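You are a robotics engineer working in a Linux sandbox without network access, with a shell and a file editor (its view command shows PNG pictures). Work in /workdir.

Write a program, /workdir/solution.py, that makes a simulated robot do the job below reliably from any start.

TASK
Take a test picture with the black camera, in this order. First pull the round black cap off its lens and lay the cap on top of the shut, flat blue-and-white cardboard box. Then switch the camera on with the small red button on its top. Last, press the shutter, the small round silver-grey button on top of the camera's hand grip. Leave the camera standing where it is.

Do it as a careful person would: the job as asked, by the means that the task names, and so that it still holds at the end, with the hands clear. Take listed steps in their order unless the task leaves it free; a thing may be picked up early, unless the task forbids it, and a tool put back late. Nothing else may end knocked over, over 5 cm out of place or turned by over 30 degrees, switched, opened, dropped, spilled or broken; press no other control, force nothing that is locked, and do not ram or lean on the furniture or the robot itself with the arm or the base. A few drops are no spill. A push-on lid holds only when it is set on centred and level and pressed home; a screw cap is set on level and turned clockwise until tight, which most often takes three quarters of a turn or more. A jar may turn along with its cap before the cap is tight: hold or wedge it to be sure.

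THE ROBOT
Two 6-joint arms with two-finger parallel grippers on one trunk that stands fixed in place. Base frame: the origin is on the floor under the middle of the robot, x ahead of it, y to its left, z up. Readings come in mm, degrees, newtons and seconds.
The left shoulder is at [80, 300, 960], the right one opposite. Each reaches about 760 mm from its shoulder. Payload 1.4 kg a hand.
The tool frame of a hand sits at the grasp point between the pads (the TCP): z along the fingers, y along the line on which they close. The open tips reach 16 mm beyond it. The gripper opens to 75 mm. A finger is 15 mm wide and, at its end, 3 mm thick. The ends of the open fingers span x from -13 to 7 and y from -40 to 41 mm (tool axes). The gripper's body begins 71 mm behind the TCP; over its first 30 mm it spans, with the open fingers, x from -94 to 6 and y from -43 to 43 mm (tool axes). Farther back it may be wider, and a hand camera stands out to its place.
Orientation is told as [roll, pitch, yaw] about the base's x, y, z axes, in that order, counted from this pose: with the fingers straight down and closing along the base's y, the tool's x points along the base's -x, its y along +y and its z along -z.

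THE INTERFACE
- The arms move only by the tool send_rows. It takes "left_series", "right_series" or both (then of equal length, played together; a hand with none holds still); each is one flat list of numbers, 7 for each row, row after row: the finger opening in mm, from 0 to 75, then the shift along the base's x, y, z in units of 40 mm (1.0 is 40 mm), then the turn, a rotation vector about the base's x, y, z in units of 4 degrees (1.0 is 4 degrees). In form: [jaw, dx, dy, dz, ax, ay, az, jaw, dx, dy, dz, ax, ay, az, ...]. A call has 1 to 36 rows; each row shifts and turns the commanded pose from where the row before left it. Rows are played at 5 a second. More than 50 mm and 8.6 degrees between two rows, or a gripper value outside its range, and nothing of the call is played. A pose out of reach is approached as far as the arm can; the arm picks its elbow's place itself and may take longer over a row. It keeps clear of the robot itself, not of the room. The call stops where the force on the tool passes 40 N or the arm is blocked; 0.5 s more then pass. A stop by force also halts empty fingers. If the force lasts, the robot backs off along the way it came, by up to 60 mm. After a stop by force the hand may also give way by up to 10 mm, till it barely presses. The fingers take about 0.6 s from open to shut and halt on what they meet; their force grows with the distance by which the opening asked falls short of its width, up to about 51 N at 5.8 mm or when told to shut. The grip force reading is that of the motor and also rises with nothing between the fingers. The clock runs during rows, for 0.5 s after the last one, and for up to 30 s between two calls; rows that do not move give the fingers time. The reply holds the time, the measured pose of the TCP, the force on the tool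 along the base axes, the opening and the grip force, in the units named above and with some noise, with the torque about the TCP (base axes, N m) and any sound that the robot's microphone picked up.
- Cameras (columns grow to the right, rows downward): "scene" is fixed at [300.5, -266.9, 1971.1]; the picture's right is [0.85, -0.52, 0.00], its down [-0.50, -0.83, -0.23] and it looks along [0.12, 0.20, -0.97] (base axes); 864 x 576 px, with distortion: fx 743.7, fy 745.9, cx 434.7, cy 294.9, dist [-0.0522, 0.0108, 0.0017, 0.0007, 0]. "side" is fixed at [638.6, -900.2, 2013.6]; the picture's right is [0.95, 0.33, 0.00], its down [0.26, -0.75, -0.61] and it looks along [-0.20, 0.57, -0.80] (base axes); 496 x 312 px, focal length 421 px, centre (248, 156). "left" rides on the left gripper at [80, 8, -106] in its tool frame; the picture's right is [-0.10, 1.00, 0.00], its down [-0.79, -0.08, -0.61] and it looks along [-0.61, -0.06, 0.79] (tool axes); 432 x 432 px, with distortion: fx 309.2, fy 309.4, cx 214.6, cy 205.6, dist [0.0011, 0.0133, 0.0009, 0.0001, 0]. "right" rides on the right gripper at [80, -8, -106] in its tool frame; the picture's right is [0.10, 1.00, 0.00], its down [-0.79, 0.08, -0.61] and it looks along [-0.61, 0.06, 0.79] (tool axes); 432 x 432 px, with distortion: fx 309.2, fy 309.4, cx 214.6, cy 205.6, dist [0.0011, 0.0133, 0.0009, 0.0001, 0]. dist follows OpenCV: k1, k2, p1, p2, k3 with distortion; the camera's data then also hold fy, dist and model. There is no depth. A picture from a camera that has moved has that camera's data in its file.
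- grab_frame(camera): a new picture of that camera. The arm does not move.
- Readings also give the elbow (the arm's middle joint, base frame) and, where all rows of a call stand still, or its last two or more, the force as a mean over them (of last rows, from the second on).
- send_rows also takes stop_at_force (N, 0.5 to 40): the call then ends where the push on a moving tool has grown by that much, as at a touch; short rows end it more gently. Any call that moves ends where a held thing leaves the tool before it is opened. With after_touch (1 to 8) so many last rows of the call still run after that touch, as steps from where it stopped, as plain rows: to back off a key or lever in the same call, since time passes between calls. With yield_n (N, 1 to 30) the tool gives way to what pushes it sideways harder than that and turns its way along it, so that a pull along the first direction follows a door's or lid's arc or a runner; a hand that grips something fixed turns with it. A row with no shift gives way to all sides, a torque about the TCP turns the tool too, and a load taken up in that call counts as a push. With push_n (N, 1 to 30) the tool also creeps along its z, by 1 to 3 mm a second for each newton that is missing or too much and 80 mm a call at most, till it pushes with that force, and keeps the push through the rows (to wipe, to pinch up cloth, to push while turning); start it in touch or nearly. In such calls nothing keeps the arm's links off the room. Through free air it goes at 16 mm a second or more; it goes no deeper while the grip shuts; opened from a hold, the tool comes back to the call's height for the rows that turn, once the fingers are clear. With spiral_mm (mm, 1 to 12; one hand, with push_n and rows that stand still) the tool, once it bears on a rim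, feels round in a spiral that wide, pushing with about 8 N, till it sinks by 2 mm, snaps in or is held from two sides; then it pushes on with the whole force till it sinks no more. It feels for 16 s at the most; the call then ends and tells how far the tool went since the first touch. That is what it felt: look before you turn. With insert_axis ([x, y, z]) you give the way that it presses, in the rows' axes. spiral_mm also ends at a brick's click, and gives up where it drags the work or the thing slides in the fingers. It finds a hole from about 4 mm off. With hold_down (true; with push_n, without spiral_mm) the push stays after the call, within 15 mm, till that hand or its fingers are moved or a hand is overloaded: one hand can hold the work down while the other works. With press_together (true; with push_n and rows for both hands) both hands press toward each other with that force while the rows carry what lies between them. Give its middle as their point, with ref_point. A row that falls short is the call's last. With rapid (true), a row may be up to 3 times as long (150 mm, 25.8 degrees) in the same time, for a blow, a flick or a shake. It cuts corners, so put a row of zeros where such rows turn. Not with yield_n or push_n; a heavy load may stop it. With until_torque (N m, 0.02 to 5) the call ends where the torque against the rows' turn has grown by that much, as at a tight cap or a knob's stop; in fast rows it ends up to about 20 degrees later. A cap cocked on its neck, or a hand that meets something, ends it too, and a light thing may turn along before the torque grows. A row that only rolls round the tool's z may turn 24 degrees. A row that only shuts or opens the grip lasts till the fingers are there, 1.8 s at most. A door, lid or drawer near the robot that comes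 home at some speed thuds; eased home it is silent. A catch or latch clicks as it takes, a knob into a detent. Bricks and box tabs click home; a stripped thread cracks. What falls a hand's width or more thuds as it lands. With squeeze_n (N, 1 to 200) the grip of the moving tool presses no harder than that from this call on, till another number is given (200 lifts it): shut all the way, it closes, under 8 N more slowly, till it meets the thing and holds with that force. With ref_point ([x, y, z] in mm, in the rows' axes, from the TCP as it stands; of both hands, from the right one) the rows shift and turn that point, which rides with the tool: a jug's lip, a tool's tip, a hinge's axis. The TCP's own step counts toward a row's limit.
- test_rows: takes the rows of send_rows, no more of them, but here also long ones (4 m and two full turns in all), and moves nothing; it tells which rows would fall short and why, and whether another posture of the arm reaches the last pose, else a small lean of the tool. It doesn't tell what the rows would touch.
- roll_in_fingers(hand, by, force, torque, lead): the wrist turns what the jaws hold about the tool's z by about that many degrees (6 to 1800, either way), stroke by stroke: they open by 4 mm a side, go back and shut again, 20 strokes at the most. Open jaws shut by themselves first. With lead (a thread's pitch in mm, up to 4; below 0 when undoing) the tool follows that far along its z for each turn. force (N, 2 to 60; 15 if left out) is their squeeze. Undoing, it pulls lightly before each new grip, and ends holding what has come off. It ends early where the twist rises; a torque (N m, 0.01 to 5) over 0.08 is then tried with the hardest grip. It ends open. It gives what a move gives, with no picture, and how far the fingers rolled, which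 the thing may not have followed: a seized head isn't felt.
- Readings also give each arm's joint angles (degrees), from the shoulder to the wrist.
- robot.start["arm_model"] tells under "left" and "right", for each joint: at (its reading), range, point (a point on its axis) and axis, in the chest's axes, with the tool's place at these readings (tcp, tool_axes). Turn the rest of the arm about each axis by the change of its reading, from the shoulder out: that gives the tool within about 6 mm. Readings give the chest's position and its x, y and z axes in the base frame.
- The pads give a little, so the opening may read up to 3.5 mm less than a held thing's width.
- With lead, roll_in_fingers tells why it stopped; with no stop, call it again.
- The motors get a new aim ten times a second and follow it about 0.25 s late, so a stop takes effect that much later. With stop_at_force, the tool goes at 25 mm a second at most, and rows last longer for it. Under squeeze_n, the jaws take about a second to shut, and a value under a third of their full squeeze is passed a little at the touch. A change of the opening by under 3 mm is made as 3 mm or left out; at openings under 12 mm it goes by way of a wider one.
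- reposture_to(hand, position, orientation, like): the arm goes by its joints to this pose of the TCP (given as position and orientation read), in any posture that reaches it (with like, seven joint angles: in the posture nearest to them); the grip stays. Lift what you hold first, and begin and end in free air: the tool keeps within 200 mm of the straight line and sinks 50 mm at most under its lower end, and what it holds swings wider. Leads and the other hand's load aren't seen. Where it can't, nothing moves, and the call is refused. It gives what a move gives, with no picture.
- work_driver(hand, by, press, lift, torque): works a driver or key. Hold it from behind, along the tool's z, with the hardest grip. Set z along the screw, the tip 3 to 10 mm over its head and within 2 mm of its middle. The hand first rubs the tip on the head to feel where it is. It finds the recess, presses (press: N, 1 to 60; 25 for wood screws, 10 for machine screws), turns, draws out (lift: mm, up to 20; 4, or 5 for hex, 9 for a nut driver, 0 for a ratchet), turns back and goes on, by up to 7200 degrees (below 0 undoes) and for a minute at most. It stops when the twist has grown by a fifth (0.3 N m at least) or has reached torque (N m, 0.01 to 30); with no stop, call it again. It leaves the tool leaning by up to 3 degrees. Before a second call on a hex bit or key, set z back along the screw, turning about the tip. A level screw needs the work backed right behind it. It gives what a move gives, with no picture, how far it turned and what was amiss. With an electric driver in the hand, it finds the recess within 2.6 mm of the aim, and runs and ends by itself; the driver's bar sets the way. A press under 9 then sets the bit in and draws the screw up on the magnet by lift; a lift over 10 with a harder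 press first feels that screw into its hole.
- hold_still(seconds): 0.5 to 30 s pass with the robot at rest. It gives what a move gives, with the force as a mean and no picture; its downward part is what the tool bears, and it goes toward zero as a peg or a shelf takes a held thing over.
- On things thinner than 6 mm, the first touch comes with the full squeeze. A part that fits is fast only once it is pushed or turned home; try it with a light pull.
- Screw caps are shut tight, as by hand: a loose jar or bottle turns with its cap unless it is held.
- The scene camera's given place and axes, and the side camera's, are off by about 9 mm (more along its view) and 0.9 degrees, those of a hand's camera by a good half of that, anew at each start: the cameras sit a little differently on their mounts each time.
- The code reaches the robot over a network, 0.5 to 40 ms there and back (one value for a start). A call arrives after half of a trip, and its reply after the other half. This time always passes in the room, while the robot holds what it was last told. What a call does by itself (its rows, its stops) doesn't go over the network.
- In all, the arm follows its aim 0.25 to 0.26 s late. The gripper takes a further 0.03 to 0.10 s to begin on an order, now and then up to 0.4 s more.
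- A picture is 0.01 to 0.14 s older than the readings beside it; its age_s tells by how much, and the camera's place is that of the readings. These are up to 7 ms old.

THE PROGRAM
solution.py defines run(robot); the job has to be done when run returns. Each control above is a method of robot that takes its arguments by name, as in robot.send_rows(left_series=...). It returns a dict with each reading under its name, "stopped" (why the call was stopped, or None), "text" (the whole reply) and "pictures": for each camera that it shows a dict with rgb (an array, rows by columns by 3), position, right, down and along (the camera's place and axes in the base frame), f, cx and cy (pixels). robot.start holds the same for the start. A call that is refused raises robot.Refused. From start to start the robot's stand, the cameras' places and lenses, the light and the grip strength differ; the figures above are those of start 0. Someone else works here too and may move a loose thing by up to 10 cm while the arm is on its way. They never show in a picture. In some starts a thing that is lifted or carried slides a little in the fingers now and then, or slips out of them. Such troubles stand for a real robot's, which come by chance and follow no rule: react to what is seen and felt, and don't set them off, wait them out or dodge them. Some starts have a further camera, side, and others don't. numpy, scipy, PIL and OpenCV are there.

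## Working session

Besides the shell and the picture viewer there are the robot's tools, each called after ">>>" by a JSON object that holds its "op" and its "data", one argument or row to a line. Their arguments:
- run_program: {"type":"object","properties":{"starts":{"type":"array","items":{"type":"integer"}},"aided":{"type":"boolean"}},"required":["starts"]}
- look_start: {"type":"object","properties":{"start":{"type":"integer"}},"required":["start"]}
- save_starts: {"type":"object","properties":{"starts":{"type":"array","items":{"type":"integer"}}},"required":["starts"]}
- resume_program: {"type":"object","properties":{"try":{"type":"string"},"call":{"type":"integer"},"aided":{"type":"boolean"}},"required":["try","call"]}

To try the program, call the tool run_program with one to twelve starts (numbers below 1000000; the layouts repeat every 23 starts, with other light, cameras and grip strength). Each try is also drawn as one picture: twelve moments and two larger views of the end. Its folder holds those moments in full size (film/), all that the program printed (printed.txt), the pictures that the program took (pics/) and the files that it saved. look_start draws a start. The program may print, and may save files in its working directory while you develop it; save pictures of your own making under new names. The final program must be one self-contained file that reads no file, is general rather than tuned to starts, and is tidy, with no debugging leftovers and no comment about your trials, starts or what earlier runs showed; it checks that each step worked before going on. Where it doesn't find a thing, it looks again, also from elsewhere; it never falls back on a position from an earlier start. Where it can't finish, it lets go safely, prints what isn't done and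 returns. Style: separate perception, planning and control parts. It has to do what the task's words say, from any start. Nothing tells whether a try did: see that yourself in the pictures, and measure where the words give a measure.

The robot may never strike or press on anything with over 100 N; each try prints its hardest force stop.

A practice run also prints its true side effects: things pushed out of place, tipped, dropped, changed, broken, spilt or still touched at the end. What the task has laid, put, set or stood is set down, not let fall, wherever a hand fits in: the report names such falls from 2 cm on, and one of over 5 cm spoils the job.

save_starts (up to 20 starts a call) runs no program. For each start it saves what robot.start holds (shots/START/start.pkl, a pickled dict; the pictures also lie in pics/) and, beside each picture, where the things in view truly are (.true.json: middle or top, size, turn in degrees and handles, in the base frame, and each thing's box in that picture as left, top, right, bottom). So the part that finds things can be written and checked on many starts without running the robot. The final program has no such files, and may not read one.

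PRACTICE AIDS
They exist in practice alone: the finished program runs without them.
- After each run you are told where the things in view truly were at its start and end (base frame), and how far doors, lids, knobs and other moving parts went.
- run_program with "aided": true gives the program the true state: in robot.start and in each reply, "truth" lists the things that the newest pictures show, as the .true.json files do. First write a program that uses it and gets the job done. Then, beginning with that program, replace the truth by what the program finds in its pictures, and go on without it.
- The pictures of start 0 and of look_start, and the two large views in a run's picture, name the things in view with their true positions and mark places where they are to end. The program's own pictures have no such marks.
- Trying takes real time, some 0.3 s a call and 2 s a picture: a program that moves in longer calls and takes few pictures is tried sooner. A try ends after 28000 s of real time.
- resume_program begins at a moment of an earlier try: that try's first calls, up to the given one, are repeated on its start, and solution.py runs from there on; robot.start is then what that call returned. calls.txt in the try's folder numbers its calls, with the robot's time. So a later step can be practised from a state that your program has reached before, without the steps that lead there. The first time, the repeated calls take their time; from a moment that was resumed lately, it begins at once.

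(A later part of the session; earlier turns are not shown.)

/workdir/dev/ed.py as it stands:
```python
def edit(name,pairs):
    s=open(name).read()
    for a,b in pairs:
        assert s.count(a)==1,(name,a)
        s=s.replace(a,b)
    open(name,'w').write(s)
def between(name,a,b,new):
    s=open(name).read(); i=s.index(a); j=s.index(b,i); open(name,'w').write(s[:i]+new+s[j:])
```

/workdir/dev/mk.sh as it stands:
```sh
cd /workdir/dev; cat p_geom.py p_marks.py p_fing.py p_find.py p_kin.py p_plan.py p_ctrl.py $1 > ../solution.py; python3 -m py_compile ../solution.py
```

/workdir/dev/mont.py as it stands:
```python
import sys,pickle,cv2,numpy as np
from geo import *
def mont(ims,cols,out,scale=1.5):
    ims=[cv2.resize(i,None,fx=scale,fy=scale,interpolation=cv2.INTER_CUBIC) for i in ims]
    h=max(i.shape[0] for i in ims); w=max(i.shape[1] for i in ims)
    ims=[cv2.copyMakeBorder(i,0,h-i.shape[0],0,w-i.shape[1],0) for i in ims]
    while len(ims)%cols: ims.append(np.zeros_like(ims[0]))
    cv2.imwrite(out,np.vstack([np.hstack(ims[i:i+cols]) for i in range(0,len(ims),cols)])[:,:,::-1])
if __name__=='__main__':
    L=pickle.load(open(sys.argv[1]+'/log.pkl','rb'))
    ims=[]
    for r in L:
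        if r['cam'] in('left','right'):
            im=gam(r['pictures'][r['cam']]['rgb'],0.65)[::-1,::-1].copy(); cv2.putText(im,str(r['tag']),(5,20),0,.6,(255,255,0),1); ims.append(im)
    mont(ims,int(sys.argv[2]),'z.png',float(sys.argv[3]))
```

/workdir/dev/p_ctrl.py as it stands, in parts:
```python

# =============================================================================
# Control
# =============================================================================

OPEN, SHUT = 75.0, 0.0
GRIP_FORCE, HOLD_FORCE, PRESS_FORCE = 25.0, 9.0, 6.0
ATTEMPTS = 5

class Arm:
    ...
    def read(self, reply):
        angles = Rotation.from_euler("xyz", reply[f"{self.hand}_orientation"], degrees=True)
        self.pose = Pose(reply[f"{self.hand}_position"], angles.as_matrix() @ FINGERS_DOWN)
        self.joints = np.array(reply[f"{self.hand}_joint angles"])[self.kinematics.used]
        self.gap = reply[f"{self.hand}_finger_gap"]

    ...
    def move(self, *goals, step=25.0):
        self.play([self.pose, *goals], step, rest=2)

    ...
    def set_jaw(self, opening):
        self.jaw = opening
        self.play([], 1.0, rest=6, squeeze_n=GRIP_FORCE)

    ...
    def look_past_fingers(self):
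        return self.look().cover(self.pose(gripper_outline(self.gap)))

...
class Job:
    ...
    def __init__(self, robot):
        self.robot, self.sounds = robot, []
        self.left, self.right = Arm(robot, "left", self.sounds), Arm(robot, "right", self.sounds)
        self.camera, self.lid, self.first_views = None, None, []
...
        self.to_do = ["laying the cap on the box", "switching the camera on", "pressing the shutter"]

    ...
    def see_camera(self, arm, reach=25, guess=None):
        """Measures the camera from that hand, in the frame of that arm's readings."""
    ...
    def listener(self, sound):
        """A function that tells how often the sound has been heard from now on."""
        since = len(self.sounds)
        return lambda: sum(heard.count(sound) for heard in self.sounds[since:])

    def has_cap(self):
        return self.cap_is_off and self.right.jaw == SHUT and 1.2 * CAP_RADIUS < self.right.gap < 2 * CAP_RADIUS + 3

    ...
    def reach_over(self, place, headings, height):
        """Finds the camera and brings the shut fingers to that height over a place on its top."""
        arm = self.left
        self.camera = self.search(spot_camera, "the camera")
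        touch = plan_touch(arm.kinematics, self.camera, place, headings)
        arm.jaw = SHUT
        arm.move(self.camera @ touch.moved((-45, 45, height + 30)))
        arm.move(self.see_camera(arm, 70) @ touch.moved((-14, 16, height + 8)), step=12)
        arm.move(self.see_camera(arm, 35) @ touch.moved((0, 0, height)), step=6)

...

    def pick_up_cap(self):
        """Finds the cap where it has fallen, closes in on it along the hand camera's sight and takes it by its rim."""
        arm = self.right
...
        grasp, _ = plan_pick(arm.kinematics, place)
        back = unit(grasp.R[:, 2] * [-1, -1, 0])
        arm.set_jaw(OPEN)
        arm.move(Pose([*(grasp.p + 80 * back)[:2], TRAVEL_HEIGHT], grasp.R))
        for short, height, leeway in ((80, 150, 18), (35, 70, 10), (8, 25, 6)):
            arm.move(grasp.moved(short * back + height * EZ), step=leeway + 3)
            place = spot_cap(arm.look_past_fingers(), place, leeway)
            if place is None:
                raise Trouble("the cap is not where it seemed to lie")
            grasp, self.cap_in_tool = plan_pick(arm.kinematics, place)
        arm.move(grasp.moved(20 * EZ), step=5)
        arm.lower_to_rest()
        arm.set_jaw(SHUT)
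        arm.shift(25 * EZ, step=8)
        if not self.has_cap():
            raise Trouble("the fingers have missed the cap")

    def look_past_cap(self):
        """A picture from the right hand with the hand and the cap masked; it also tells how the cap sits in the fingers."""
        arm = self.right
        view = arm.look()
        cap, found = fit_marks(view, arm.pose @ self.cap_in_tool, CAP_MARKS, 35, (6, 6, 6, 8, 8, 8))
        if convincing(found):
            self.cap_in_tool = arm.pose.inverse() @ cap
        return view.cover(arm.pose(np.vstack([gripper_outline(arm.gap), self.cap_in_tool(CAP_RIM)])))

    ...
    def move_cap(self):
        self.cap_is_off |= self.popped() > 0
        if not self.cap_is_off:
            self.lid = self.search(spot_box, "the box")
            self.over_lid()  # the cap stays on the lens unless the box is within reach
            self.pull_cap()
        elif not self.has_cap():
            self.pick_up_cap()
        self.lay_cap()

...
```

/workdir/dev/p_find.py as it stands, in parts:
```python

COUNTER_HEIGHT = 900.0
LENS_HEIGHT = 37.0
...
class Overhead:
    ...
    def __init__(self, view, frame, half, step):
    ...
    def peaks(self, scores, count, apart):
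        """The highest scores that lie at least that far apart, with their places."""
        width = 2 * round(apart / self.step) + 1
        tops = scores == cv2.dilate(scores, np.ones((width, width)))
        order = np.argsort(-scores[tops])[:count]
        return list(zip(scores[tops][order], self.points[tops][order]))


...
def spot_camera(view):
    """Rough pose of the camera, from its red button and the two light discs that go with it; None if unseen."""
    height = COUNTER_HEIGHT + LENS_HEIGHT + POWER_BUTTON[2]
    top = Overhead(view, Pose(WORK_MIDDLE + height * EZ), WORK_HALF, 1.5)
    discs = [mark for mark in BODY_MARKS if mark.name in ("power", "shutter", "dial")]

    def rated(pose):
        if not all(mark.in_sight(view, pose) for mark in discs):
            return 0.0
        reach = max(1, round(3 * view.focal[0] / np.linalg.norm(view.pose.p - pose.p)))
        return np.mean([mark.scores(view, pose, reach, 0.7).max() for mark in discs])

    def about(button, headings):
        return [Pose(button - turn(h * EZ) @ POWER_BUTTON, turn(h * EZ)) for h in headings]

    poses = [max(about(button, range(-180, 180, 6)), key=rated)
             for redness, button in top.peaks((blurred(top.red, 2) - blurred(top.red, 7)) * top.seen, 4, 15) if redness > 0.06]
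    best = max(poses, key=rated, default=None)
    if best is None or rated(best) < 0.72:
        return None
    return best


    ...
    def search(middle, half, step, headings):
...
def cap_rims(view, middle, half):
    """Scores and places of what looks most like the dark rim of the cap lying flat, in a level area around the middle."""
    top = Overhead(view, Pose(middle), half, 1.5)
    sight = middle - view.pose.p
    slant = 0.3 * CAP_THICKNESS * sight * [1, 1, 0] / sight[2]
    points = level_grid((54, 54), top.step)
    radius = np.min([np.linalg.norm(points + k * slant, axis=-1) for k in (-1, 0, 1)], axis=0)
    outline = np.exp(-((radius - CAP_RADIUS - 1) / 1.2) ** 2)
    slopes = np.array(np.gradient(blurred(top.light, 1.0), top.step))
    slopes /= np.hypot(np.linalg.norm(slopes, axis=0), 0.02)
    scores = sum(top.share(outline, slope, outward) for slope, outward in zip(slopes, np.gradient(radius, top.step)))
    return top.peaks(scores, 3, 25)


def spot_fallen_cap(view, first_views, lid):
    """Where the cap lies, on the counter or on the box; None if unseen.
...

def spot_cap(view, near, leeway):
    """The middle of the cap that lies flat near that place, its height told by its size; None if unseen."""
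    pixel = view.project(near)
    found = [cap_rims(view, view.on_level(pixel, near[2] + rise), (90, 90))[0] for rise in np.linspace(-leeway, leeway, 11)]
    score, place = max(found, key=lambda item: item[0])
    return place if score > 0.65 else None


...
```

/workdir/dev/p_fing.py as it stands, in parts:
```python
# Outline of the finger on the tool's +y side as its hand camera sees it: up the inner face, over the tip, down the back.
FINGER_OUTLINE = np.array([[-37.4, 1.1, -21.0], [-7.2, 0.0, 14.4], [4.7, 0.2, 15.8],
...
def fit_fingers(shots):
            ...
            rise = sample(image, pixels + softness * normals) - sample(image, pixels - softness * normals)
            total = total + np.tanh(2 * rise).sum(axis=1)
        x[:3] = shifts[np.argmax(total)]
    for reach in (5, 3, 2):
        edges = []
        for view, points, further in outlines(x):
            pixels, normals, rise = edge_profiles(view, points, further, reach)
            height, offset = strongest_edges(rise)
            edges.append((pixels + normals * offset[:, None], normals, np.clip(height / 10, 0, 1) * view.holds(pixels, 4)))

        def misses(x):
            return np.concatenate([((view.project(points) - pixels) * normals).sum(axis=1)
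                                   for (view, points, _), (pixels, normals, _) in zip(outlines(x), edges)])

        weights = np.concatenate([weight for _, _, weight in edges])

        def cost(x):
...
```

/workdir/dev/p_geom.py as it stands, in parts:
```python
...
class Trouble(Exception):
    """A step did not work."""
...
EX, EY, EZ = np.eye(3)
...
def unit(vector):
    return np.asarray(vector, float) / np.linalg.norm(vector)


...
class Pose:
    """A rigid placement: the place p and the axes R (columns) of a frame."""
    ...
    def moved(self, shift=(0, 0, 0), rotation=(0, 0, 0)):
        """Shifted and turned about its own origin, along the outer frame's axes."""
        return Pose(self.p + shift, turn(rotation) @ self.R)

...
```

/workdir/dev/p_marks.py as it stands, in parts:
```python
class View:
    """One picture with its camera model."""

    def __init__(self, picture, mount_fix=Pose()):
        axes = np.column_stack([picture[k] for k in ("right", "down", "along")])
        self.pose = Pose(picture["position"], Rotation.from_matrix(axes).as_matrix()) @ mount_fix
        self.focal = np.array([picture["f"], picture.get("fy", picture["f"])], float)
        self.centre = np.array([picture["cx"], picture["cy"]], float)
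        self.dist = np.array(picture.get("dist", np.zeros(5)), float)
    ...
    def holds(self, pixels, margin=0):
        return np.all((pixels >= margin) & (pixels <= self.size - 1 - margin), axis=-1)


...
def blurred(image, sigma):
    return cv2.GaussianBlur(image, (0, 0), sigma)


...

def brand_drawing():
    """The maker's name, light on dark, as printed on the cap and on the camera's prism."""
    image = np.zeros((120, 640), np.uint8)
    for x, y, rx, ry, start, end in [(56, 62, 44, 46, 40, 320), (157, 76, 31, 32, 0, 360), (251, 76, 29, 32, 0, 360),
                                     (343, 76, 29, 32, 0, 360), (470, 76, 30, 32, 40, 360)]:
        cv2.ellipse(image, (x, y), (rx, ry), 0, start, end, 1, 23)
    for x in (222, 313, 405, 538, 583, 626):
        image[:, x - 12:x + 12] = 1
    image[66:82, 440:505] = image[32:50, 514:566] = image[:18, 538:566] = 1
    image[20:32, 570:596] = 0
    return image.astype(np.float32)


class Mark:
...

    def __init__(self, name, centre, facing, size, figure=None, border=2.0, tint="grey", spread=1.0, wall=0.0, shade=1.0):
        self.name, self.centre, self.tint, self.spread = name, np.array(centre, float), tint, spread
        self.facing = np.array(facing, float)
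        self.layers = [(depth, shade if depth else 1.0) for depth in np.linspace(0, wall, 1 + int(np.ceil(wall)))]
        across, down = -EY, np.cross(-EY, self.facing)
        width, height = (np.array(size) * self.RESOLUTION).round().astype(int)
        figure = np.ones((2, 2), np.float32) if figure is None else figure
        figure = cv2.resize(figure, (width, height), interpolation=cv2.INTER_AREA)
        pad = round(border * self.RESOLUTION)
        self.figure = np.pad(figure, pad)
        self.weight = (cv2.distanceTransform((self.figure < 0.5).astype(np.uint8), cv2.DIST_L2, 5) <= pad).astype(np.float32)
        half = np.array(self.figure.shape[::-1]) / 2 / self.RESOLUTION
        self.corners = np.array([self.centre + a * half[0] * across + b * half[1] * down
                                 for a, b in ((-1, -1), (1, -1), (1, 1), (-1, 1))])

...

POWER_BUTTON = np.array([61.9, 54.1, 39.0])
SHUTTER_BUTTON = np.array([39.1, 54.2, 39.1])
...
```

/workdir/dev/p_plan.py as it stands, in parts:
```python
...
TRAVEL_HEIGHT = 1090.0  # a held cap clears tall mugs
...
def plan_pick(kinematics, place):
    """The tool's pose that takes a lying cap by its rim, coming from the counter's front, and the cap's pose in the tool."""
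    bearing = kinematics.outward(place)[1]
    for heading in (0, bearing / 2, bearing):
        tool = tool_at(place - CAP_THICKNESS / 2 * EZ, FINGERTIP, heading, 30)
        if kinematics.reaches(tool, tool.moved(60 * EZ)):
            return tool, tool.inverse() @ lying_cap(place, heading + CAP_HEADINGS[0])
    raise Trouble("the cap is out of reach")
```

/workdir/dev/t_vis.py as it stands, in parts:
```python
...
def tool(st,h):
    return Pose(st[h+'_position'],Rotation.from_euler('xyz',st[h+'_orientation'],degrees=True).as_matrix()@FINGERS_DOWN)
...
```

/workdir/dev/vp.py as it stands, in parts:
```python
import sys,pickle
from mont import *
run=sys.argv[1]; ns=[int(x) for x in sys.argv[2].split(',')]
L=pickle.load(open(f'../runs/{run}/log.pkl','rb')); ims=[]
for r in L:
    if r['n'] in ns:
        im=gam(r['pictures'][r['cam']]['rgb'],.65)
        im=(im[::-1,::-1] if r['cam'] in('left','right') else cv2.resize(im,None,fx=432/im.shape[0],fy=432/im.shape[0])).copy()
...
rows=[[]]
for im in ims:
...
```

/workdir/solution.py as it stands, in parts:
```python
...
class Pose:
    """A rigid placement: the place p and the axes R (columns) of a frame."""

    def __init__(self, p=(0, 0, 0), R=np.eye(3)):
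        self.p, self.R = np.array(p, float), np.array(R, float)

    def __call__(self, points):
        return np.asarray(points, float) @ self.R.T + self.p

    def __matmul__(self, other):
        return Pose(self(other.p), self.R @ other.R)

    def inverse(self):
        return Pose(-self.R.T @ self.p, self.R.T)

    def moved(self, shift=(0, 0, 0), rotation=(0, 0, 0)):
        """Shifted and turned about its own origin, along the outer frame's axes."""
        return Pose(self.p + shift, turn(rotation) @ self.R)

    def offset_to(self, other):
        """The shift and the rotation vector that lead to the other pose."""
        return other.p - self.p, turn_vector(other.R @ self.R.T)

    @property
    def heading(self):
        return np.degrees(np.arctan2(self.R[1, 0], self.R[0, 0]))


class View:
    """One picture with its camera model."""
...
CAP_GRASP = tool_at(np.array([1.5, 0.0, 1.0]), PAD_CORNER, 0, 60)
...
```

```bash
cd /workdir/dev; for r in 027_start5 027_start7 027_start3; do echo $r; grep -B1 "corner" ../runs/$r/notes.txt | grep fit_marks | sed -n '1p;$p' | sed 's/[(),]//g; s/  */ /g'; done; grep "spot_cap\|spot_fallen\|pic right pick_up\|r pick_up_cap" ../runs/027_start3/notes.txt | sed "s/[(),]//g; s/  */ /g; s/\['box.*'cap'/cap/; s/'camera'.*//; s/ q \[.*//" | cut -c1-120 | grep -v "lower_to_rest"; python3 vp.py 027_start7 61,63,65,78
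```

```text
027_start5
 fit_marks [448.2 -21.5 926.4] [-4.9 0.6 0.7] 8
 fit_marks [447.9 -21. 926.7] [-4.7 1.3 0.5] 5
027_start7
 fit_marks [424.5 -47. 957. ] [ 5.8 -4.6 -0.7] 8
 fit_marks [426.5 -50.7 957.6] [ 5.3 -4.8 -0.9] 5
027_start3
 fit_marks [383.8 40.5 940.1] [ 2.7 -1.3 -0.6] 8
 fit_marks [386.3 39.3 940.5] [ 2.4 -1.3 -1.1] 5
 spot_fallen_cap [ 447.9 -368.3 944.5]
74 r pick_up_cap/set_jaw t 89.6 at [ 333.7 -249. 1093.4] F [1.8 0.4 2.2] gap 74.9
75 r pick_up_cap t 91.5 at [ 361.7 -369.4 1087. ] F [-1.6 1.6 -3.2] gap 74.9
76 r pick_up_cap t 92.7 at [ 365.3 -368.9 1107.4] F [-2.7 1.3 -3.6] gap 74.9
77 pic right pick_up_cap/look_past_fingers cap [460.0 -372.0 944.0] -89.0 0 
 spot_cap [ 467.8 -372.7 940.9]
78 r pick_up_cap t 95.5 at [ 429.9 -372.6 1027.3] F [-0.3 -0.7 2.7] gap 74.9
79 pic right pick_up_cap/look_past_fingers cap [460.0 -372.0 944.0] -89.0 0 
 spot_cap [ 467. -371.3 942.9]
80 r pick_up_cap t 97.9 at [ 456.7 -370.1 981. ] F [ 0.2 -0.3 1.6] gap 74.9
81 pic right pick_up_cap/look_past_fingers cap [460.0 -372.0 944.0] -89.0 0 
 spot_cap [ 467.4 -371.1 940.5]
82 r pick_up_cap t 99.5 at [ 463.4 -370.6 970. ] F [-2.6 0. -0.3] gap 74.9
89 r pick_up_cap/set_jaw t 110.5 at [ 466.5 -371.8 957.5] F [1. 0.7 2.5] gap 56.8
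90 r pick_up_cap/shift t 112.3 at [ 464.4 -371.4 973.5] F [-2.1 0.2 -1.7] gap 56.8
```

View /workdir/dev/z.png

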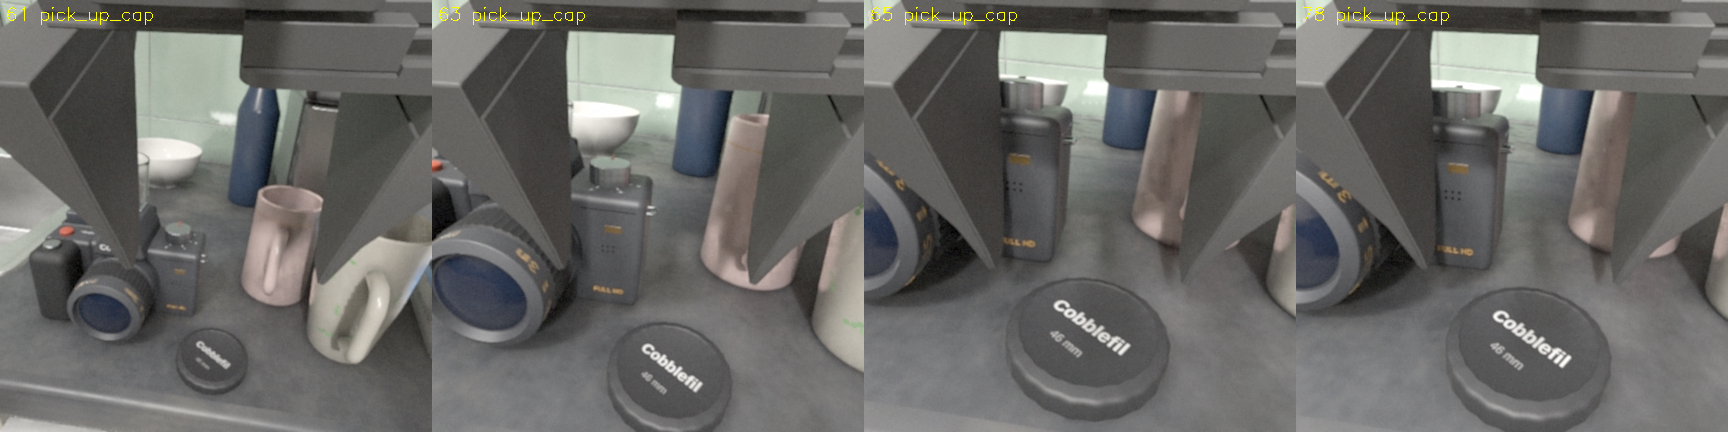

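```bash
cd /workdir/dev; python3 - <<'E'
from ed import *
edit('p_find.py',[("def spot_cap(view, near, leeway):","def spot_cap(view, near):"),
("its height told by its size; None if unseen.","its height refined by its size; None if unseen."),
("for rise in np.linspace(-leeway, leeway, 11)]","for rise in range(-6, 7, 2)]"),
("return place if score > 0.65 else None","return place if score > 0.62 else None")])
between('p_ctrl.py',"    def pick_up_cap(self):","        arm.move(grasp.moved(20 * EZ), step=5)",
'''    def pick_up_cap(self):
        """Finds the cap where it has fallen, closes in on it along the hand camera's sight and takes it by its rim."""
        arm = self.right
        place = self.search(lambda view: spot_fallen_cap(view, self.first_views, self.lid), "the fallen cap")
        level = place[2] + self.height_error
        grasp, _ = plan_pick(arm.kinematics, np.array([*place[:2], level]))
        back = unit(grasp.R[:, 2] * [-1, -1, 0])
        arm.set_jaw(OPEN)
        arm.move(Pose([*(grasp.p + 80 * back)[:2], TRAVEL_HEIGHT], grasp.R))
        for short, height in ((80, 150), (30, 60)):
            arm.move(grasp.moved(short * back + height * EZ), step=15)
            place = spot_cap(arm.look_past_fingers(), np.array([*place[:2], level]))
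            if place is None:
                raise Trouble("the cap is not where it seemed to lie")
            grasp, self.cap_in_tool = plan_pick(arm.kinematics, place)
''')
edit('p_ctrl.py',[("        self.see_camera(arm, 70)\n        for allowance","        self.height_error = self.see_camera(arm, 70).p[2] - COUNTER_HEIGHT - LENS_HEIGHT\n        for allowance"),
("        self.to_do = [","        self.height_error = 0.0  # of the right arm's readings, down at the counter\n        self.to_do = [")])
E
sh mk.sh d_fault.py; echo built
```

```text
built
```

>>> {"op": "run_program", "data": {
  "starts": [5,7],
  "aided": true
}}

```text
start 5: the program ran to its end; ended at 197 s after 137 calls; force stops 0; side effects: none; picture: runs/028_start5/film.png
truly, at the start (base frame, mm): lens focus ring middle [457.0, -12.0, 937.0], turned to 0.0 degrees (shut 0.0, open 90.0); camera box middle [544.0, -414.0, 918.0], turned -104.0 degrees; camera power button middle [497.0, 42.0, 973.0], slid to -0.0 (shut 0.0, open 2.0); shutter button middle [474.0, 42.0, 973.0], slid to -0.0 (shut 0.0, open 2.0); rinse button middle [377.0, -296.0, 754.0], slid to -0.0 (shut 0.0, open 2.0); start button middle [377.0, -339.0, 756.0], slid to -0.0 (shut 0.0, open 2.0); washer power button middle [377.0, -376.0, 768.0], slid to -0.0 (shut 0.0, open 2.0); soak button middle [377.0, -259.0, 754.0], slid to -0.0 (shut 0.0, open 2.0); hot button middle [377.0, -222.0, 754.0], slid to -0.0 (shut 0.0, open 2.0); program dial middle [369.0, -461.0, 771.0], turned to 0.0 degrees (shut 0.0, open 324.0); latte mug middle [471.0, -207.0, 964.0], turned 166.0 degrees; camera box lid middle [544.0, -414.0, 939.0], turned to -0.0 degrees (shut 0.0, open 150.0); tea mug middle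 [541.0, -152.0, 954.0], turned 167.0 degrees; soap drawer middle [442.0, -46.0, 791.0], slid to 0.0 (shut 0.0, open 190.0); lens cap middle [435.0, -12.0, 937.0], turned -90.0 degrees; mode dial middle [512.0, -54.0, 978.0], turned to 0.0 degrees (shut 0.0, open 200.0)
truly, at the end (base frame, mm): lens focus ring middle [457.0, -12.0, 937.0], turned to 0.0 degrees (shut 0.0, open 90.0); camera box middle [544.0, -414.0, 918.0], turned -104.0 degrees; camera power button middle [497.0, 42.0, 973.0], slid to -0.0 (shut 0.0, open 2.0); shutter button middle [474.0, 42.0, 973.0], slid to -0.0 (shut 0.0, open 2.0); latte mug middle [471.0, -207.0, 964.0], turned 166.0 degrees; tea mug middle [541.0, -152.0, 954.0], turned 167.0 degrees; mode dial middle [512.0, -54.0, 978.0], turned to 0.0 degrees (shut 0.0, open 200.0); lens cap middle [509.0, -416.0, 944.0], turned -107.0 degrees; camera battery middle [525.0, 39.0, 962.0], turned -90.0 degrees; camera box lid middle [544.0, -414.0, 939.0], turned to -0.0 degrees (shut 0.0, open 150.0); camera middle [501.0, -10.0, 948.0], turned -90.0 degrees; soak button middle [377.0, -259.0, 754.0], slid to -0.0 (shut 0.0, open 2.0); rinse button middle [377.0, -296.0, 754.0], slid to -0.0 (shut 0.0, open 2.0); soap drawer middle [442.0, -46.0, 791.0], slid to 0.0 (shut 0.0, open 190.0); left heat dial middle [712.0, -246.0, 1192.0], turned to 0.0 degrees (shut 0.0, open 300.0); program dial middle [369.0, -461.0, 771.0], turned to 0.0 degrees (shut 0.0, open 324.0)
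truly, parts that move: lens focus ring turns from 0 (shut) to 90 (open) degrees: 0 at the start, 0 to 0 on the way, 0 at the end; camera power button slides from 0 (shut) to 2 (open) mm: -0 at the start, -0 to 2 on the way, -0 at the end; shutter button slides from 0 (shut) to 2 (open) mm: -0 at the start, -0 to 2 on the way, -0 at the end; rinse button slides from 0 (shut) to 2 (open) mm: -0 at the start, -0 to -0 on the way, -0 at the end; start button slides from 0 (shut) to 2 (open) mm: -0 at the start, -0 to -0 on the way, -0 at the end; washer power button slides from 0 (shut) to 2 (open) mm: -0 at the start, -0 to -0 on the way, -0 at the end; soak button slides from 0 (shut) to 2 (open) mm: -0 at the start, -0 to -0 on the way, -0 at the end; hot button slides from 0 (shut) to 2 (open) mm: -0 at the start, -0 to -0 on the way, -0 at the end
MODE aside
Trying again: staged.
Done: the cap lies on the box, and the power button and the shutter have each clicked.

start 7: the program ran to its end; ended at 196 s after 141 calls; force stops 0; side effects: none; picture: runs/028_start7/film.png
truly, at the start (base frame, mm): lens focus ring middle [457.0, -62.0, 937.0], turned to 0.0 degrees (shut 0.0, open 90.0); camera box middle [544.0, -464.0, 918.0], turned -104.0 degrees; camera power button middle [497.0, -8.0, 973.0], slid to -0.0 (shut 0.0, open 2.0); shutter button middle [474.0, -8.0, 973.0], slid to -0.0 (shut 0.0, open 2.0); soak button middle [377.0, -309.0, 754.0], slid to -0.0 (shut 0.0, open 2.0); hot button middle [377.0, -272.0, 754.0], slid to -0.0 (shut 0.0, open 2.0); rinse button middle [377.0, -346.0, 754.0], slid to -0.0 (shut 0.0, open 2.0); start button middle [377.0, -389.0, 756.0], slid to -0.0 (shut 0.0, open 2.0); washer power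 button middle [377.0, -426.0, 768.0], slid to -0.0 (shut 0.0, open 2.0); latte mug middle [471.0, -257.0, 964.0], turned 166.0 degrees; program dial middle [369.0, -511.0, 771.0], turned to 0.0 degrees (shut 0.0, open 324.0); soap drawer middle [442.0, -96.0, 791.0], slid to 0.0 (shut 0.0, open 190.0); tea mug middle [541.0, -202.0, 954.0], turned 167.0 degrees; lens cap middle [435.0, -62.0, 937.0], turned -90.0 degrees; camera box lid middle [544.0, -464.0, 939.0], turned to -0.0 degrees (shut 0.0, open 150.0); mode dial middle [512.0, -104.0, 978.0], turned to 0.0 degrees (shut 0.0, open 200.0)
truly, at the end (base frame, mm): lens focus ring middle [459.0, -63.0, 937.0], turned to 0.0 degrees (shut 0.0, open 90.0); camera box middle [544.0, -464.0, 918.0], turned -104.0 degrees; camera power button middle [498.0, -8.0, 973.0], slid to -0.0 (shut 0.0, open 2.0); shutter button middle [475.0, -8.0, 973.0], slid to -0.0 (shut 0.0, open 2.0); latte mug middle [471.0, -257.0, 964.0], turned 166.0 degrees; mode dial middle [514.0, -104.0, 978.0], turned to 0.0 degrees (shut 0.0, open 200.0); tea mug middle [541.0, -202.0, 954.0], turned 167.0 degrees; camera middle [503.0, -60.0, 948.0], turned -89.0 degrees; lens cap middle [541.0, -455.0, 944.0], turned -127.0 degrees; camera box lid middle [544.0, -464.0, 939.0], turned to -0.0 degrees (shut 0.0, open 150.0); camera battery middle [525.0, -11.0, 962.0], turned -89.0 degrees; soap drawer middle [442.0, -96.0, 791.0], slid to 0.0 (shut 0.0, open 190.0); left heat dial middle [712.0, -296.0, 1192.0], turned to 0.0 degrees (shut 0.0, open 300.0); program dial middle [369.0, -511.0, 771.0], turned to 0.0 degrees (shut 0.0, open 324.0); left fryer drawer middle [728.0, -341.0, 992.0], slid to 0.0 (shut 0.0, open 200.0); fryer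 timer dial middle [706.0, -404.0, 1192.0], turned to 0.0 degrees (shut 0.0, open 300.0)
truly, parts that move: lens focus ring turns from 0 (shut) to 90 (open) degrees: 0 at the start, 0 to 0.1 on the way, 0 at the end; camera power button slides from 0 (shut) to 2 (open) mm: -0 at the start, -0 to 2 on the way, -0 at the end; shutter button slides from 0 (shut) to 2 (open) mm: -0 at the start, -0 to 2 on the way, -0 at the end; soak button slides from 0 (shut) to 2 (open) mm: -0 at the start, -0 to -0 on the way, -0 at the end; hot button slides from 0 (shut) to 2 (open) mm: -0 at the start, -0 to -0 on the way, -0 at the end; rinse button slides from 0 (shut) to 2 (open) mm: -0 at the start, -0 to -0 on the way, -0 at the end; start button slides from 0 (shut) to 2 (open) mm: -0 at the start, -0 to -0 on the way, -0 at the end; washer power button slides from 0 (shut) to 2 (open) mm: -0 at the start, -0 to -0 on the way, -0 at the end
MODE aside
Trying again: staged.
Done: the cap lies on the box, and the power button and the shutter have each clicked.
```

```bash
cd /workdir/dev; python3 - <<'E'
from ed import *
s=open('p_geom.py').read()
open('p_geom.py','w').write('''"""Takes a test picture with the camera: lens cap onto the box, power button, shutter.

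The left hand holds the camera down while the right hand pulls the cap off and lays it on the box; then the left hand
presses the two buttons. The fixed cameras tell roughly where things are. As the arms are soft and their readings are
off, each hand does the last centimetres by its own camera, which measures the things against its own fingers.
"""

'''+s)
edit('p_marks.py',[('class View:','''# =============================================================================
# Perception
# =============================================================================

# --- pictures ---

class View:'''),
('def brand_drawing():','# --- the camera and its cap from near by, by their lettering and buttons ---\n\ndef brand_drawing():'),
('POWER_BUTTON = np.array(',"# The camera's frame has its origin in the middle of the cap on the lens, x into the lens and z up.\nPOWER_BUTTON = np.array("),
])
edit('p_fing.py',[("# Outline of the finger","# --- a hand's own fingers ---\n\n# Outline of the finger")])
edit('p_find.py',[("COUNTER_HEIGHT = 900.0","# --- things on the counter, seen from above ---\n\nCOUNTER_HEIGHT = 900.0")])
names='p_geom.py p_marks.py p_fing.py p_find.py p_kin.py p_plan.py p_ctrl.py'.split()
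for n in names:
    t=open(n).read().strip('\n')+'\n'
    open(n,'w').write(t+('\n\n' if n!='p_ctrl.py' else ''))
E
sh mk.sh; cd ..; wc solution.py; (python3 -m pyflakes solution.py; python3 -m pycodestyle --max-line-length=130 solution.py) 2>&1 | head; awk 'length>120{print FNR": "length}' solution.py | tr '\n' ' '; python3 - <<'E'
import ast,re
s=open('/workdir/solution.py').read(); t=ast.parse(s)
names=set()
for n in ast.walk(t):
    if isinstance(n,(ast.FunctionDef,ast.ClassDef)): names.add(n.name)
    if isinstance(n,ast.Name) and isinstance(n.ctx,ast.Store) and n.id.isupper(): names.add(n.id)
    if isinstance(n,ast.Attribute) and isinstance(n.ctx,ast.Store): names.add(n.attr)
print('\nused once:',[n for n in names if len(re.findall(r'\b'+n+r'\b',s))<2])
E
grep -n "open(\|pickle\|truth\|import " solution.py
```

```text
 1118  6373 52976 solution.py
python3.13: No module named pyflakes
python3.13: No module named pycodestyle
179: 122 189: 125 296: 121 358: 123 450: 127 489: 122 691: 125 1001: 124 
used once: ['__matmul__', '__call__']
8:import copy
10:import cv2
11:import numpy as np
12:from scipy.optimize import least_squares
13:from scipy.spatial.transform import Rotation
```

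```bash
cd /workdir/dev; python3 - <<'E'
from ed import *
edit('p_marks.py',[
('''    def __init__(self, name, centre, facing, size, figure=None, border=2.0, tint="grey", spread=1.0, wall=0.0, shade=1.0):''',
 '''    def __init__(self, name, centre, facing, size, figure=None, border=2.0, tint="grey", spread=1.0,
                 wall=0.0, shade=1.0):'''),
('''        self.weight = (cv2.distanceTransform((self.figure < 0.5).astype(np.uint8), cv2.DIST_L2, 5) <= pad).astype(np.float32)''',
 '''        self.weight = np.float32(cv2.distanceTransform(np.uint8(self.figure < 0.5), cv2.DIST_L2, 5) <= pad)''')])
edit('p_fing.py',[("# Outline of the finger on the tool's +y side as its hand camera sees it: up the inner face, over the tip, down the back.",
"# The finger on the tool's +y side as its hand camera sees it: up the inner face, over the tip, down the back."),
("            edges.append((pixels + normals * offset[:, None], normals, np.clip(height / 10, 0, 1) * view.holds(pixels, 4)))",
"            trust = np.clip(height / 10, 0, 1) * view.holds(pixels, 4)\n            edges.append((pixels + normals * offset[:, None], normals, trust))")])
edit('p_find.py',[('''    poses = [max(about(button, range(-180, 180, 6)), key=rated)
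             for redness, button in top.peaks((blurred(top.red, 2) - blurred(top.red, 7)) * top.seen, 4, 15) if redness > 0.06]
''','''    red_spots = top.peaks((blurred(top.red, 2) - blurred(top.red, 7)) * top.seen, 4, 15)
    poses = [max(about(button, range(-180, 180, 6)), key=rated) for redness, button in red_spots if redness > 0.06]
'''),
('"""Scores and places of what looks most like the dark rim of the cap lying flat, in a level area around the middle."""','"""Scores and places of what looks most like the dark rim of a lying cap, in a level area around the middle."""')])
edit('p_plan.py',[('''"""The tool's pose that takes a lying cap by its rim, coming from the counter's front, and the cap's pose in the tool."""''','''"""The tool's pose that takes a lying cap by its rim from the counter's front, and the cap's pose in the tool."""''')])
edit('p_ctrl.py',[('"""A picture from the right hand with the hand and the cap masked; it also tells how the cap sits in the fingers."""','"""A picture from the right hand with hand and cap masked; it also tells how the cap sits in the fingers."""')])
E
sh mk.sh; cd ..; awk 'length>120{print FNR": "length}' solution.py; sed -n '/^class Job/,/def look_past_cap/p' solution.py | sed -n '1,14p;100,190p'
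```

```text
class Job:
    """The left hand steadies the camera and presses its buttons; the right hand moves the cap."""

    def __init__(self, robot):
        self.robot, self.sounds = robot, []
        self.left, self.right = Arm(robot, "left", self.sounds), Arm(robot, "right", self.sounds)
        self.camera, self.lid, self.first_views = None, None, []
        self.cap_is_off, self.cap_in_tool, self.popped = False, CAP_GRASP.inverse(), self.listener("pop")
        self.height_error = 0.0  # of the right arm's readings, down at the counter
        self.to_do = ["laying the cap on the box", "switching the camera on", "pressing the shutter"]

    # --- looking and listening ---

    def fixed_views(self):
            raise Trouble("the button did not click")

    # --- the right hand and the cap ---

    def home_in(self, grasp):
        """Brings the open fingers round the cap, and corrects their place until the joints' friction has given way."""
        arm = self.right
        for back, step in ((30, 25), (12, 6), (2, 5)):
            arm.move(self.camera @ grasp.moved(-back * EX), step=step)
            self.see_camera(arm, 25 + back)
        axes = (self.camera @ grasp).R
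        for _ in range(30):
            miss = self.camera.inverse()(arm.pose.p) - grasp.p
            if np.any(np.abs(miss) > (1.2, 4.0, 2.5)):
                arm.move(Pose(self.camera(grasp.p), axes), step=4)
            elif abs(miss[1]) > 0.5:
                arm.nudge(-miss[1] * self.camera.R[:, 1], Kinematics.WRIST_YAW)
            else:
                return
            self.see_camera(arm)
        raise Trouble("the fingers do not settle at the cap")

    def grip_cap(self):
        """Grips the cap on the lens by the front of its rim."""
        arm, grasp = self.right, CAP_GRASP
        arm.move(*(self.camera @ pose for pose in BEFORE_LENS))
        arm.calibrate()
        self.height_error = self.see_camera(arm, 70).p[2] - COUNTER_HEIGHT - LENS_HEIGHT
        for allowance in (0, 0, 0.3, 0.6):
            self.home_in(grasp)
            arm.set_jaw(SHUT)
            self.cap_is_off = self.popped() > 0
            if self.cap_is_off:
                return
            depth = self.see_camera(arm).inverse()(arm.pose(PAD_CORNER))[0]
            if GRIP_DEPTHS[0] < depth < GRIP_DEPTHS[1] and GRIP_GAPS[0] - allowance < arm.gap < GRIP_GAPS[1]:
                return
            arm.set_jaw(OPEN)
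            grasp = CAP_GRASP.moved(np.clip(np.mean(GRIP_DEPTHS) - depth, -0.5, 0.5) * EX)
        raise Trouble("the fingers get no good hold of the cap")

    def pull_cap(self):
        """Pulls the cap straight off, while the left hand's camera watches that the camera stays."""
        arm = self.right
        self.steady_camera()
        held = self.camera
        self.grip_cap()
        gripped, away = arm.pose, -self.camera.R[:, 0]
        held = self.see_camera(self.left, guess=held)
        for _ in range(15):
            arm.shift(5 * away + 2.5 * EZ if self.popped() else 3 * away + 0.4 * EZ, step=3)
            if np.linalg.norm((self.see_camera(self.left).p - held.p)[:2]) > 5:
                arm.move(gripped, step=3)
                self.cap_is_off, self.popped = False, self.listener("pop")
                raise Trouble("the camera follows the cap")
            pulled = (arm.pose.p - gripped.p) @ away
            self.cap_is_off = self.popped() > 0 or pulled > 9
            if self.cap_is_off and not self.has_cap():
                raise Trouble("the cap has slipped from the fingers")
            if pulled > 14:
                arm.shift(12 * away + 10 * EZ, step=8)
                return self.left.withdraw()
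        raise Trouble("the cap does not come off")

    def pick_up_cap(self):
        """Finds the cap where it has fallen, closes in on it along the hand camera's sight and takes it by its rim."""
        arm = self.right
        place = self.search(lambda view: spot_fallen_cap(view, self.first_views, self.lid), "the fallen cap")
        level = place[2] + self.height_error
        grasp, _ = plan_pick(arm.kinematics, np.array([*place[:2], level]))
        back = unit(grasp.R[:, 2] * [-1, -1, 0])
        arm.set_jaw(OPEN)
        arm.move(Pose([*(grasp.p + 80 * back)[:2], TRAVEL_HEIGHT], grasp.R))
        for short, height in ((80, 150), (30, 60)):
            arm.move(grasp.moved(short * back + height * EZ), step=15)
            place = spot_cap(arm.look_past_fingers(), np.array([*place[:2], level]))
            if place is None:
                raise Trouble("the cap is not where it seemed to lie")
            grasp, self.cap_in_tool = plan_pick(arm.kinematics, place)
        arm.move(grasp.moved(20 * EZ), step=5)
        arm.lower_to_rest()
        arm.set_jaw(SHUT)
        arm.shift(25 * EZ, step=8)
        if not self.has_cap():
            raise Trouble("the fingers have missed the cap")

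    def look_past_cap(self):
```

```bash
cd /workdir/dev; python3 - <<'E'
from ed import *
edit('p_ctrl.py',[
('''        self.cap_is_off, self.cap_in_tool, self.popped = False, CAP_GRASP.inverse(), self.listener("pop")
''','''        self.pulled_clear, self.popped = False, self.listener("pop")
        self.cap_in_tool = CAP_GRASP.inverse()
'''),
('''    def has_cap(self):
''','''    @property
    def cap_is_off(self):
        return self.pulled_clear or self.popped() > 0

    def has_cap(self):
'''),
('''            self.cap_is_off = self.popped() > 0
            if self.cap_is_off:''','''            if self.cap_is_off:'''),
('self.cap_is_off, self.popped = False, self.listener("pop")','self.pulled_clear, self.popped = False, self.listener("pop")'),
('self.cap_is_off = self.popped() > 0 or pulled > 9','self.pulled_clear = pulled > 9'),
('        self.cap_is_off |= self.popped() > 0\n',''),
])
E
sh mk.sh; cd ..; grep -n "cap_is_off\|pulled_clear" solution.py; md5sum solution.py
```

```text
824:        self.pulled_clear, self.popped = False, self.listener("pop")
855:        marks = BODY_MARKS if self.cap_is_off or arm is self.left else BODY_MARKS + CAP_MARKS
869:    def cap_is_off(self):
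870:        return self.pulled_clear or self.popped() > 0
873:        return self.cap_is_off and self.right.jaw == SHUT and 1.2 * CAP_RADIUS < self.right.gap < 2 * CAP_RADIUS + 3
952:            if self.cap_is_off:
973:                self.pulled_clear, self.popped = False, self.listener("pop")
976:            self.pulled_clear = pulled > 9
977:            if self.cap_is_off and not self.has_cap():
1062:        if not self.cap_is_off:
ae082de6303a76895ed06eab2ecf66d3  solution.py
```

>>> {"op": "run_program", "data": {
  "starts": [78,92,93,79,95,96,80,98,99,81,101,82]
}}

```text
start 78: the program ran to its end; ended at 168 s after 118 calls; force stops 0; side effects: none; picture: runs/029_start78/film.png
truly, at the start (base frame, mm): lens focus ring middle [457.0, -62.0, 937.0], turned to 0.0 degrees (shut 0.0, open 90.0); camera box middle [544.0, -464.0, 918.0], turned -104.0 degrees; camera power button middle [497.0, -8.0, 973.0], slid to -0.0 (shut 0.0, open 2.0); shutter button middle [474.0, -8.0, 973.0], slid to -0.0 (shut 0.0, open 2.0); soak button middle [377.0, -309.0, 754.0], slid to -0.0 (shut 0.0, open 2.0); hot button middle [377.0, -272.0, 754.0], slid to -0.0 (shut 0.0, open 2.0); rinse button middle [377.0, -346.0, 754.0], slid to -0.0 (shut 0.0, open 2.0); start button middle [377.0, -389.0, 756.0], slid to -0.0 (shut 0.0, open 2.0); washer power button middle [377.0, -426.0, 768.0], slid to -0.0 (shut 0.0, open 2.0); latte mug middle [471.0, -257.0, 964.0], turned 166.0 degrees; program dial middle [369.0, -511.0, 771.0], turned to 0.0 degrees (shut 0.0, open 324.0); soap drawer middle [442.0, -96.0, 791.0], slid to 0.0 (shut 0.0, open 190.0); tea mug middle [541.0, -202.0, 954.0], turned 167.0 degrees; lens cap middle [435.0,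 -62.0, 937.0], turned -90.0 degrees; camera box lid middle [544.0, -464.0, 939.0], turned to -0.0 degrees (shut 0.0, open 150.0); mode dial middle [512.0, -104.0, 978.0], turned to 0.0 degrees (shut 0.0, open 200.0)
truly, at the end (base frame, mm): lens focus ring middle [457.0, -62.0, 937.0], turned to 0.0 degrees (shut 0.0, open 90.0); camera box middle [545.0, -464.0, 918.0], turned -104.0 degrees; camera power button middle [497.0, -8.0, 973.0], slid to -0.0 (shut 0.0, open 2.0); shutter button middle [474.0, -8.0, 973.0], slid to -0.0 (shut 0.0, open 2.0); latte mug middle [471.0, -257.0, 964.0], turned 166.0 degrees; mode dial middle [512.0, -104.0, 978.0], turned to 0.0 degrees (shut 0.0, open 200.0); tea mug middle [541.0, -202.0, 954.0], turned 167.0 degrees; camera middle [501.0, -60.0, 948.0], turned -90.0 degrees; lens cap middle [515.0, -459.0, 944.0], turned 130.0 degrees; camera battery middle [524.0, -11.0, 962.0], turned -90.0 degrees; camera box lid middle [545.0, -464.0, 939.0], turned to -0.0 degrees (shut 0.0, open 150.0); hot button middle [377.0, -272.0, 754.0], slid to -0.0 (shut 0.0, open 2.0); soak button middle [377.0, -309.0, 754.0], slid to -0.0 (shut 0.0, open 2.0); soap drawer middle [442.0, -96.0, 791.0], slid to 0.0 (shut 0.0, open 190.0); rinse button middle [377.0, -346.0, 754.0], slid to -0.0 (shut 0.0, open 2.0); left heat dial middle [712.0, -296.0, 1192.0], turned to 0.0 degrees (shut 0.0, open 300.0)
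truly, parts that move: lens focus ring turns from 0 (shut) to 90 (open) degrees: 0 at the start, 0 to 0 on the way, 0 at the end; camera power button slides from 0 (shut) to 2 (open) mm: -0 at the start, -0 to 2 on the way, -0 at the end; shutter button slides from 0 (shut) to 2 (open) mm: -0 at the start, -0 to 2 on the way, -0 at the end; soak button slides from 0 (shut) to 2 (open) mm: -0 at the start, -0 to -0 on the way, -0 at the end; hot button slides from 0 (shut) to 2 (open) mm: -0 at the start, -0 to -0 on the way, -0 at the end; rinse button slides from 0 (shut) to 2 (open) mm: -0 at the start, -0 to -0 on the way, -0 at the end; start button slides from 0 (shut) to 2 (open) mm: -0 at the start, -0 to -0 on the way, -0 at the end; washer power button slides from 0 (shut) to 2 (open) mm: -0 at the start, -0 to -0 on the way, -0 at the end
Done: the cap lies on the box, and the power button and the shutter have each clicked.

start 92: the program ran to its end; ended at 156 s after 112 calls; force stops 0; side effects: none; picture: runs/029_start92/film.png
truly, at the start (base frame, mm): lens focus ring middle [407.0, 38.0, 937.0], turned to 0.0 degrees (shut 0.0, open 90.0); camera box middle [494.0, -364.0, 918.0], turned -104.0 degrees; camera power button middle [447.0, 92.0, 973.0], slid to -0.0 (shut 0.0, open 2.0); shutter button middle [424.0, 92.0, 973.0], slid to -0.0 (shut 0.0, open 2.0); washer power button middle [327.0, -326.0, 768.0], slid to -0.0 (shut 0.0, open 2.0); start button middle [327.0, -289.0, 756.0], slid to -0.0 (shut 0.0, open 2.0); rinse button middle [327.0, -246.0, 754.0], slid to -0.0 (shut 0.0, open 2.0); soak button middle [327.0, -209.0, 754.0], slid to -0.0 (shut 0.0, open 2.0); program dial middle [319.0, -411.0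, 771.0], turned to 0.0 degrees (shut 0.0, open 324.0); hot button middle [327.0, -172.0, 754.0], slid to -0.0 (shut 0.0, open 2.0); latte mug middle [421.0, -157.0, 964.0], turned 166.0 degrees; camera box lid middle [494.0, -364.0, 939.0], turned to -0.0 degrees (shut 0.0, open 150.0); lens cap middle [385.0, 38.0, 937.0], turned -90.0 degrees; camera battery middle [474.0, 89.0, 962.0], turned -90.0 degrees; tea mug middle [491.0, -102.0, 954.0], turned 167.0 degrees; camera middle [451.0, 40.0, 948.0], turned -90.0 degrees
truly, at the end (base frame, mm): lens focus ring middle [407.0, 38.0, 937.0], turned to 0.0 degrees (shut 0.0, open 90.0); camera box middle [494.0, -364.0, 918.0], turned -104.0 degrees; camera power button middle [447.0, 92.0, 973.0], slid to -0.0 (shut 0.0, open 2.0); shutter button middle [424.0, 92.0, 973.0], slid to -0.0 (shut 0.0, open 2.0); latte mug middle [421.0, -157.0, 964.0], turned 166.0 degrees; lens cap middle [472.0, -360.0, 944.0], turned 141.0 degrees; camera battery middle [474.0, 89.0, 962.0], turned -90.0 degrees; camera box lid middle [494.0, -364.0, 939.0], turned to -0.0 degrees (shut 0.0, open 150.0); tea mug middle [491.0, -102.0, 954.0], turned 167.0 degrees; camera middle [451.0, 40.0, 948.0], turned -90.0 degrees; mode dial middle [462.0, -4.0, 978.0], turned to 0.0 degrees (shut 0.0, open 200.0); fryer timer dial middle [656.0, -304.0, 1192.0], turned to 0.0 degrees (shut 0.0, open 300.0); left heat dial middle [662.0, -196.0, 1192.0], turned to 0.0 degrees (shut 0.0, open 300.0); tumbler middle [620.0, 110.0, 946.0], turned -90.0 degrees; program dial middle [319.0, -411.0, 771.0], turned to 0.0 degrees (shut 0.0, open 324.0); left fryer drawer middle [678.0, -241.0, 992.0], slid to 0.0 (shut 0.0, open 200.0)
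truly, parts that move: lens focus ring turns from 0 (shut) to 90 (open) degrees: 0 at the start, 0 to 0 on the way, 0 at the end; camera power button slides from 0 (shut) to 2 (open) mm: -0 at the start, -0 to 2 on the way, -0 at the end; shutter button slides from 0 (shut) to 2 (open) mm: -0 at the start, -0 to 2 on the way, -0 at the end; washer power button slides from 0 (shut) to 2 (open) mm: -0 at the start, -0 to -0 on the way, -0 at the end; start button slides from 0 (shut) to 2 (open) mm: -0 at the start, -0 to -0 on the way, -0 at the end; rinse button slides from 0 (shut) to 2 (open) mm: -0 at the start, -0 to -0 on the way, -0 at the end; soak button slides from 0 (shut) to 2 (open) mm: -0 at the start, -0 to -0 on the way, -0 at the end; program dial turns from 0 (shut) to 324 (open) degrees: 0 at the start, 0 to 0 on the way, 0 at the end
Done: the cap lies on the box, and the power button and the shutter have each clicked.

start 93: the program ran to its end; ended at 165 s after 115 calls; force stops 0; side effects: none; picture: runs/029_start93/film.png
truly, at the start (base frame, mm): lens focus ring middle [457.0, -62.0, 937.0], turned to 0.0 degrees (shut 0.0, open 90.0); camera box middle [544.0, -464.0, 918.0], turned -104.0 degrees; camera power button middle [497.0, -8.0, 973.0], slid to -0.0 (shut 0.0, open 2.0); shutter button middle [474.0, -8.0, 973.0], slid to -0.0 (shut 0.0, open 2.0); soak button middle [377.0, -309.0, 754.0], slid to -0.0 (shut 0.0, open 2.0); hot button middle [377.0, -272.0, 754.0], slid to -0.0 (shut 0.0, open 2.0); rinse button middle [377.0, -346.0, 754.0], slid to -0.0 (shut 0.0, open 2.0); start button middle [377.0, -389.0, 756.0], slid to -0.0 (shut 0.0, open 2.0); washer power button middle [377.0, -426.0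, 768.0], slid to -0.0 (shut 0.0, open 2.0); latte mug middle [471.0, -257.0, 964.0], turned 166.0 degrees; program dial middle [369.0, -511.0, 771.0], turned to 0.0 degrees (shut 0.0, open 324.0); soap drawer middle [442.0, -96.0, 791.0], slid to 0.0 (shut 0.0, open 190.0); tea mug middle [541.0, -202.0, 954.0], turned 167.0 degrees; lens cap middle [435.0, -62.0, 937.0], turned -90.0 degrees; camera box lid middle [544.0, -464.0, 939.0], turned to -0.0 degrees (shut 0.0, open 150.0); mode dial middle [512.0, -104.0, 978.0], turned to 0.0 degrees (shut 0.0, open 200.0)
truly, at the end (base frame, mm): lens focus ring middle [457.0, -62.0, 937.0], turned to 0.0 degrees (shut 0.0, open 90.0); camera box middle [544.0, -464.0, 918.0], turned -104.0 degrees; camera power button middle [497.0, -8.0, 973.0], slid to -0.0 (shut 0.0, open 2.0); shutter button middle [474.0, -8.0, 973.0], slid to -0.0 (shut 0.0, open 2.0); latte mug middle [471.0, -257.0, 964.0], turned 166.0 degrees; mode dial middle [512.0, -104.0, 978.0], turned to 0.0 degrees (shut 0.0, open 200.0); tea mug middle [541.0, -202.0, 954.0], turned 167.0 degrees; camera middle [501.0, -60.0, 948.0], turned -90.0 degrees; lens cap middle [517.0, -455.0, 944.0], turned 132.0 degrees; camera battery middle [525.0, -11.0, 962.0], turned -90.0 degrees; camera box lid middle [544.0, -464.0, 939.0], turned to -0.0 degrees (shut 0.0, open 150.0); soap drawer middle [442.0, -96.0, 791.0], slid to 0.0 (shut 0.0, open 190.0); left heat dial middle [712.0, -296.0, 1192.0], turned to 0.0 degrees (shut 0.0, open 300.0); fryer timer dial middle [706.0, -404.0, 1192.0], turned to 0.0 degrees (shut 0.0, open 300.0); program dial middle [369.0, -511.0, 771.0], turned to 0.0 degrees (shut 0.0, open 324.0); left fryer drawer middle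 [728.0, -341.0, 992.0], slid to 0.0 (shut 0.0, open 200.0)
truly, parts that move: lens focus ring turns from 0 (shut) to 90 (open) degrees: 0 at the start, 0 to 0 on the way, 0 at the end; camera power button slides from 0 (shut) to 2 (open) mm: -0 at the start, -0 to 2 on the way, -0 at the end; shutter button slides from 0 (shut) to 2 (open) mm: -0 at the start, -0 to 2 on the way, -0 at the end; soak button slides from 0 (shut) to 2 (open) mm: -0 at the start, -0 to -0 on the way, -0 at the end; hot button slides from 0 (shut) to 2 (open) mm: -0 at the start, -0 to -0 on the way, -0 at the end; rinse button slides from 0 (shut) to 2 (open) mm: -0 at the start, -0 to -0 on the way, -0 at the end; start button slides from 0 (shut) to 2 (open) mm: -0 at the start, -0 to -0 on the way, -0 at the end; washer power button slides from 0 (shut) to 2 (open) mm: -0 at the start, -0 to -0 on the way, -0 at the end
Done: the cap lies on the box, and the power button and the shutter have each clicked.

start 79: the program ran to its end; ended at 180 s after 140 calls; force stops 0; side effects: none; picture: runs/029_start79/film.png
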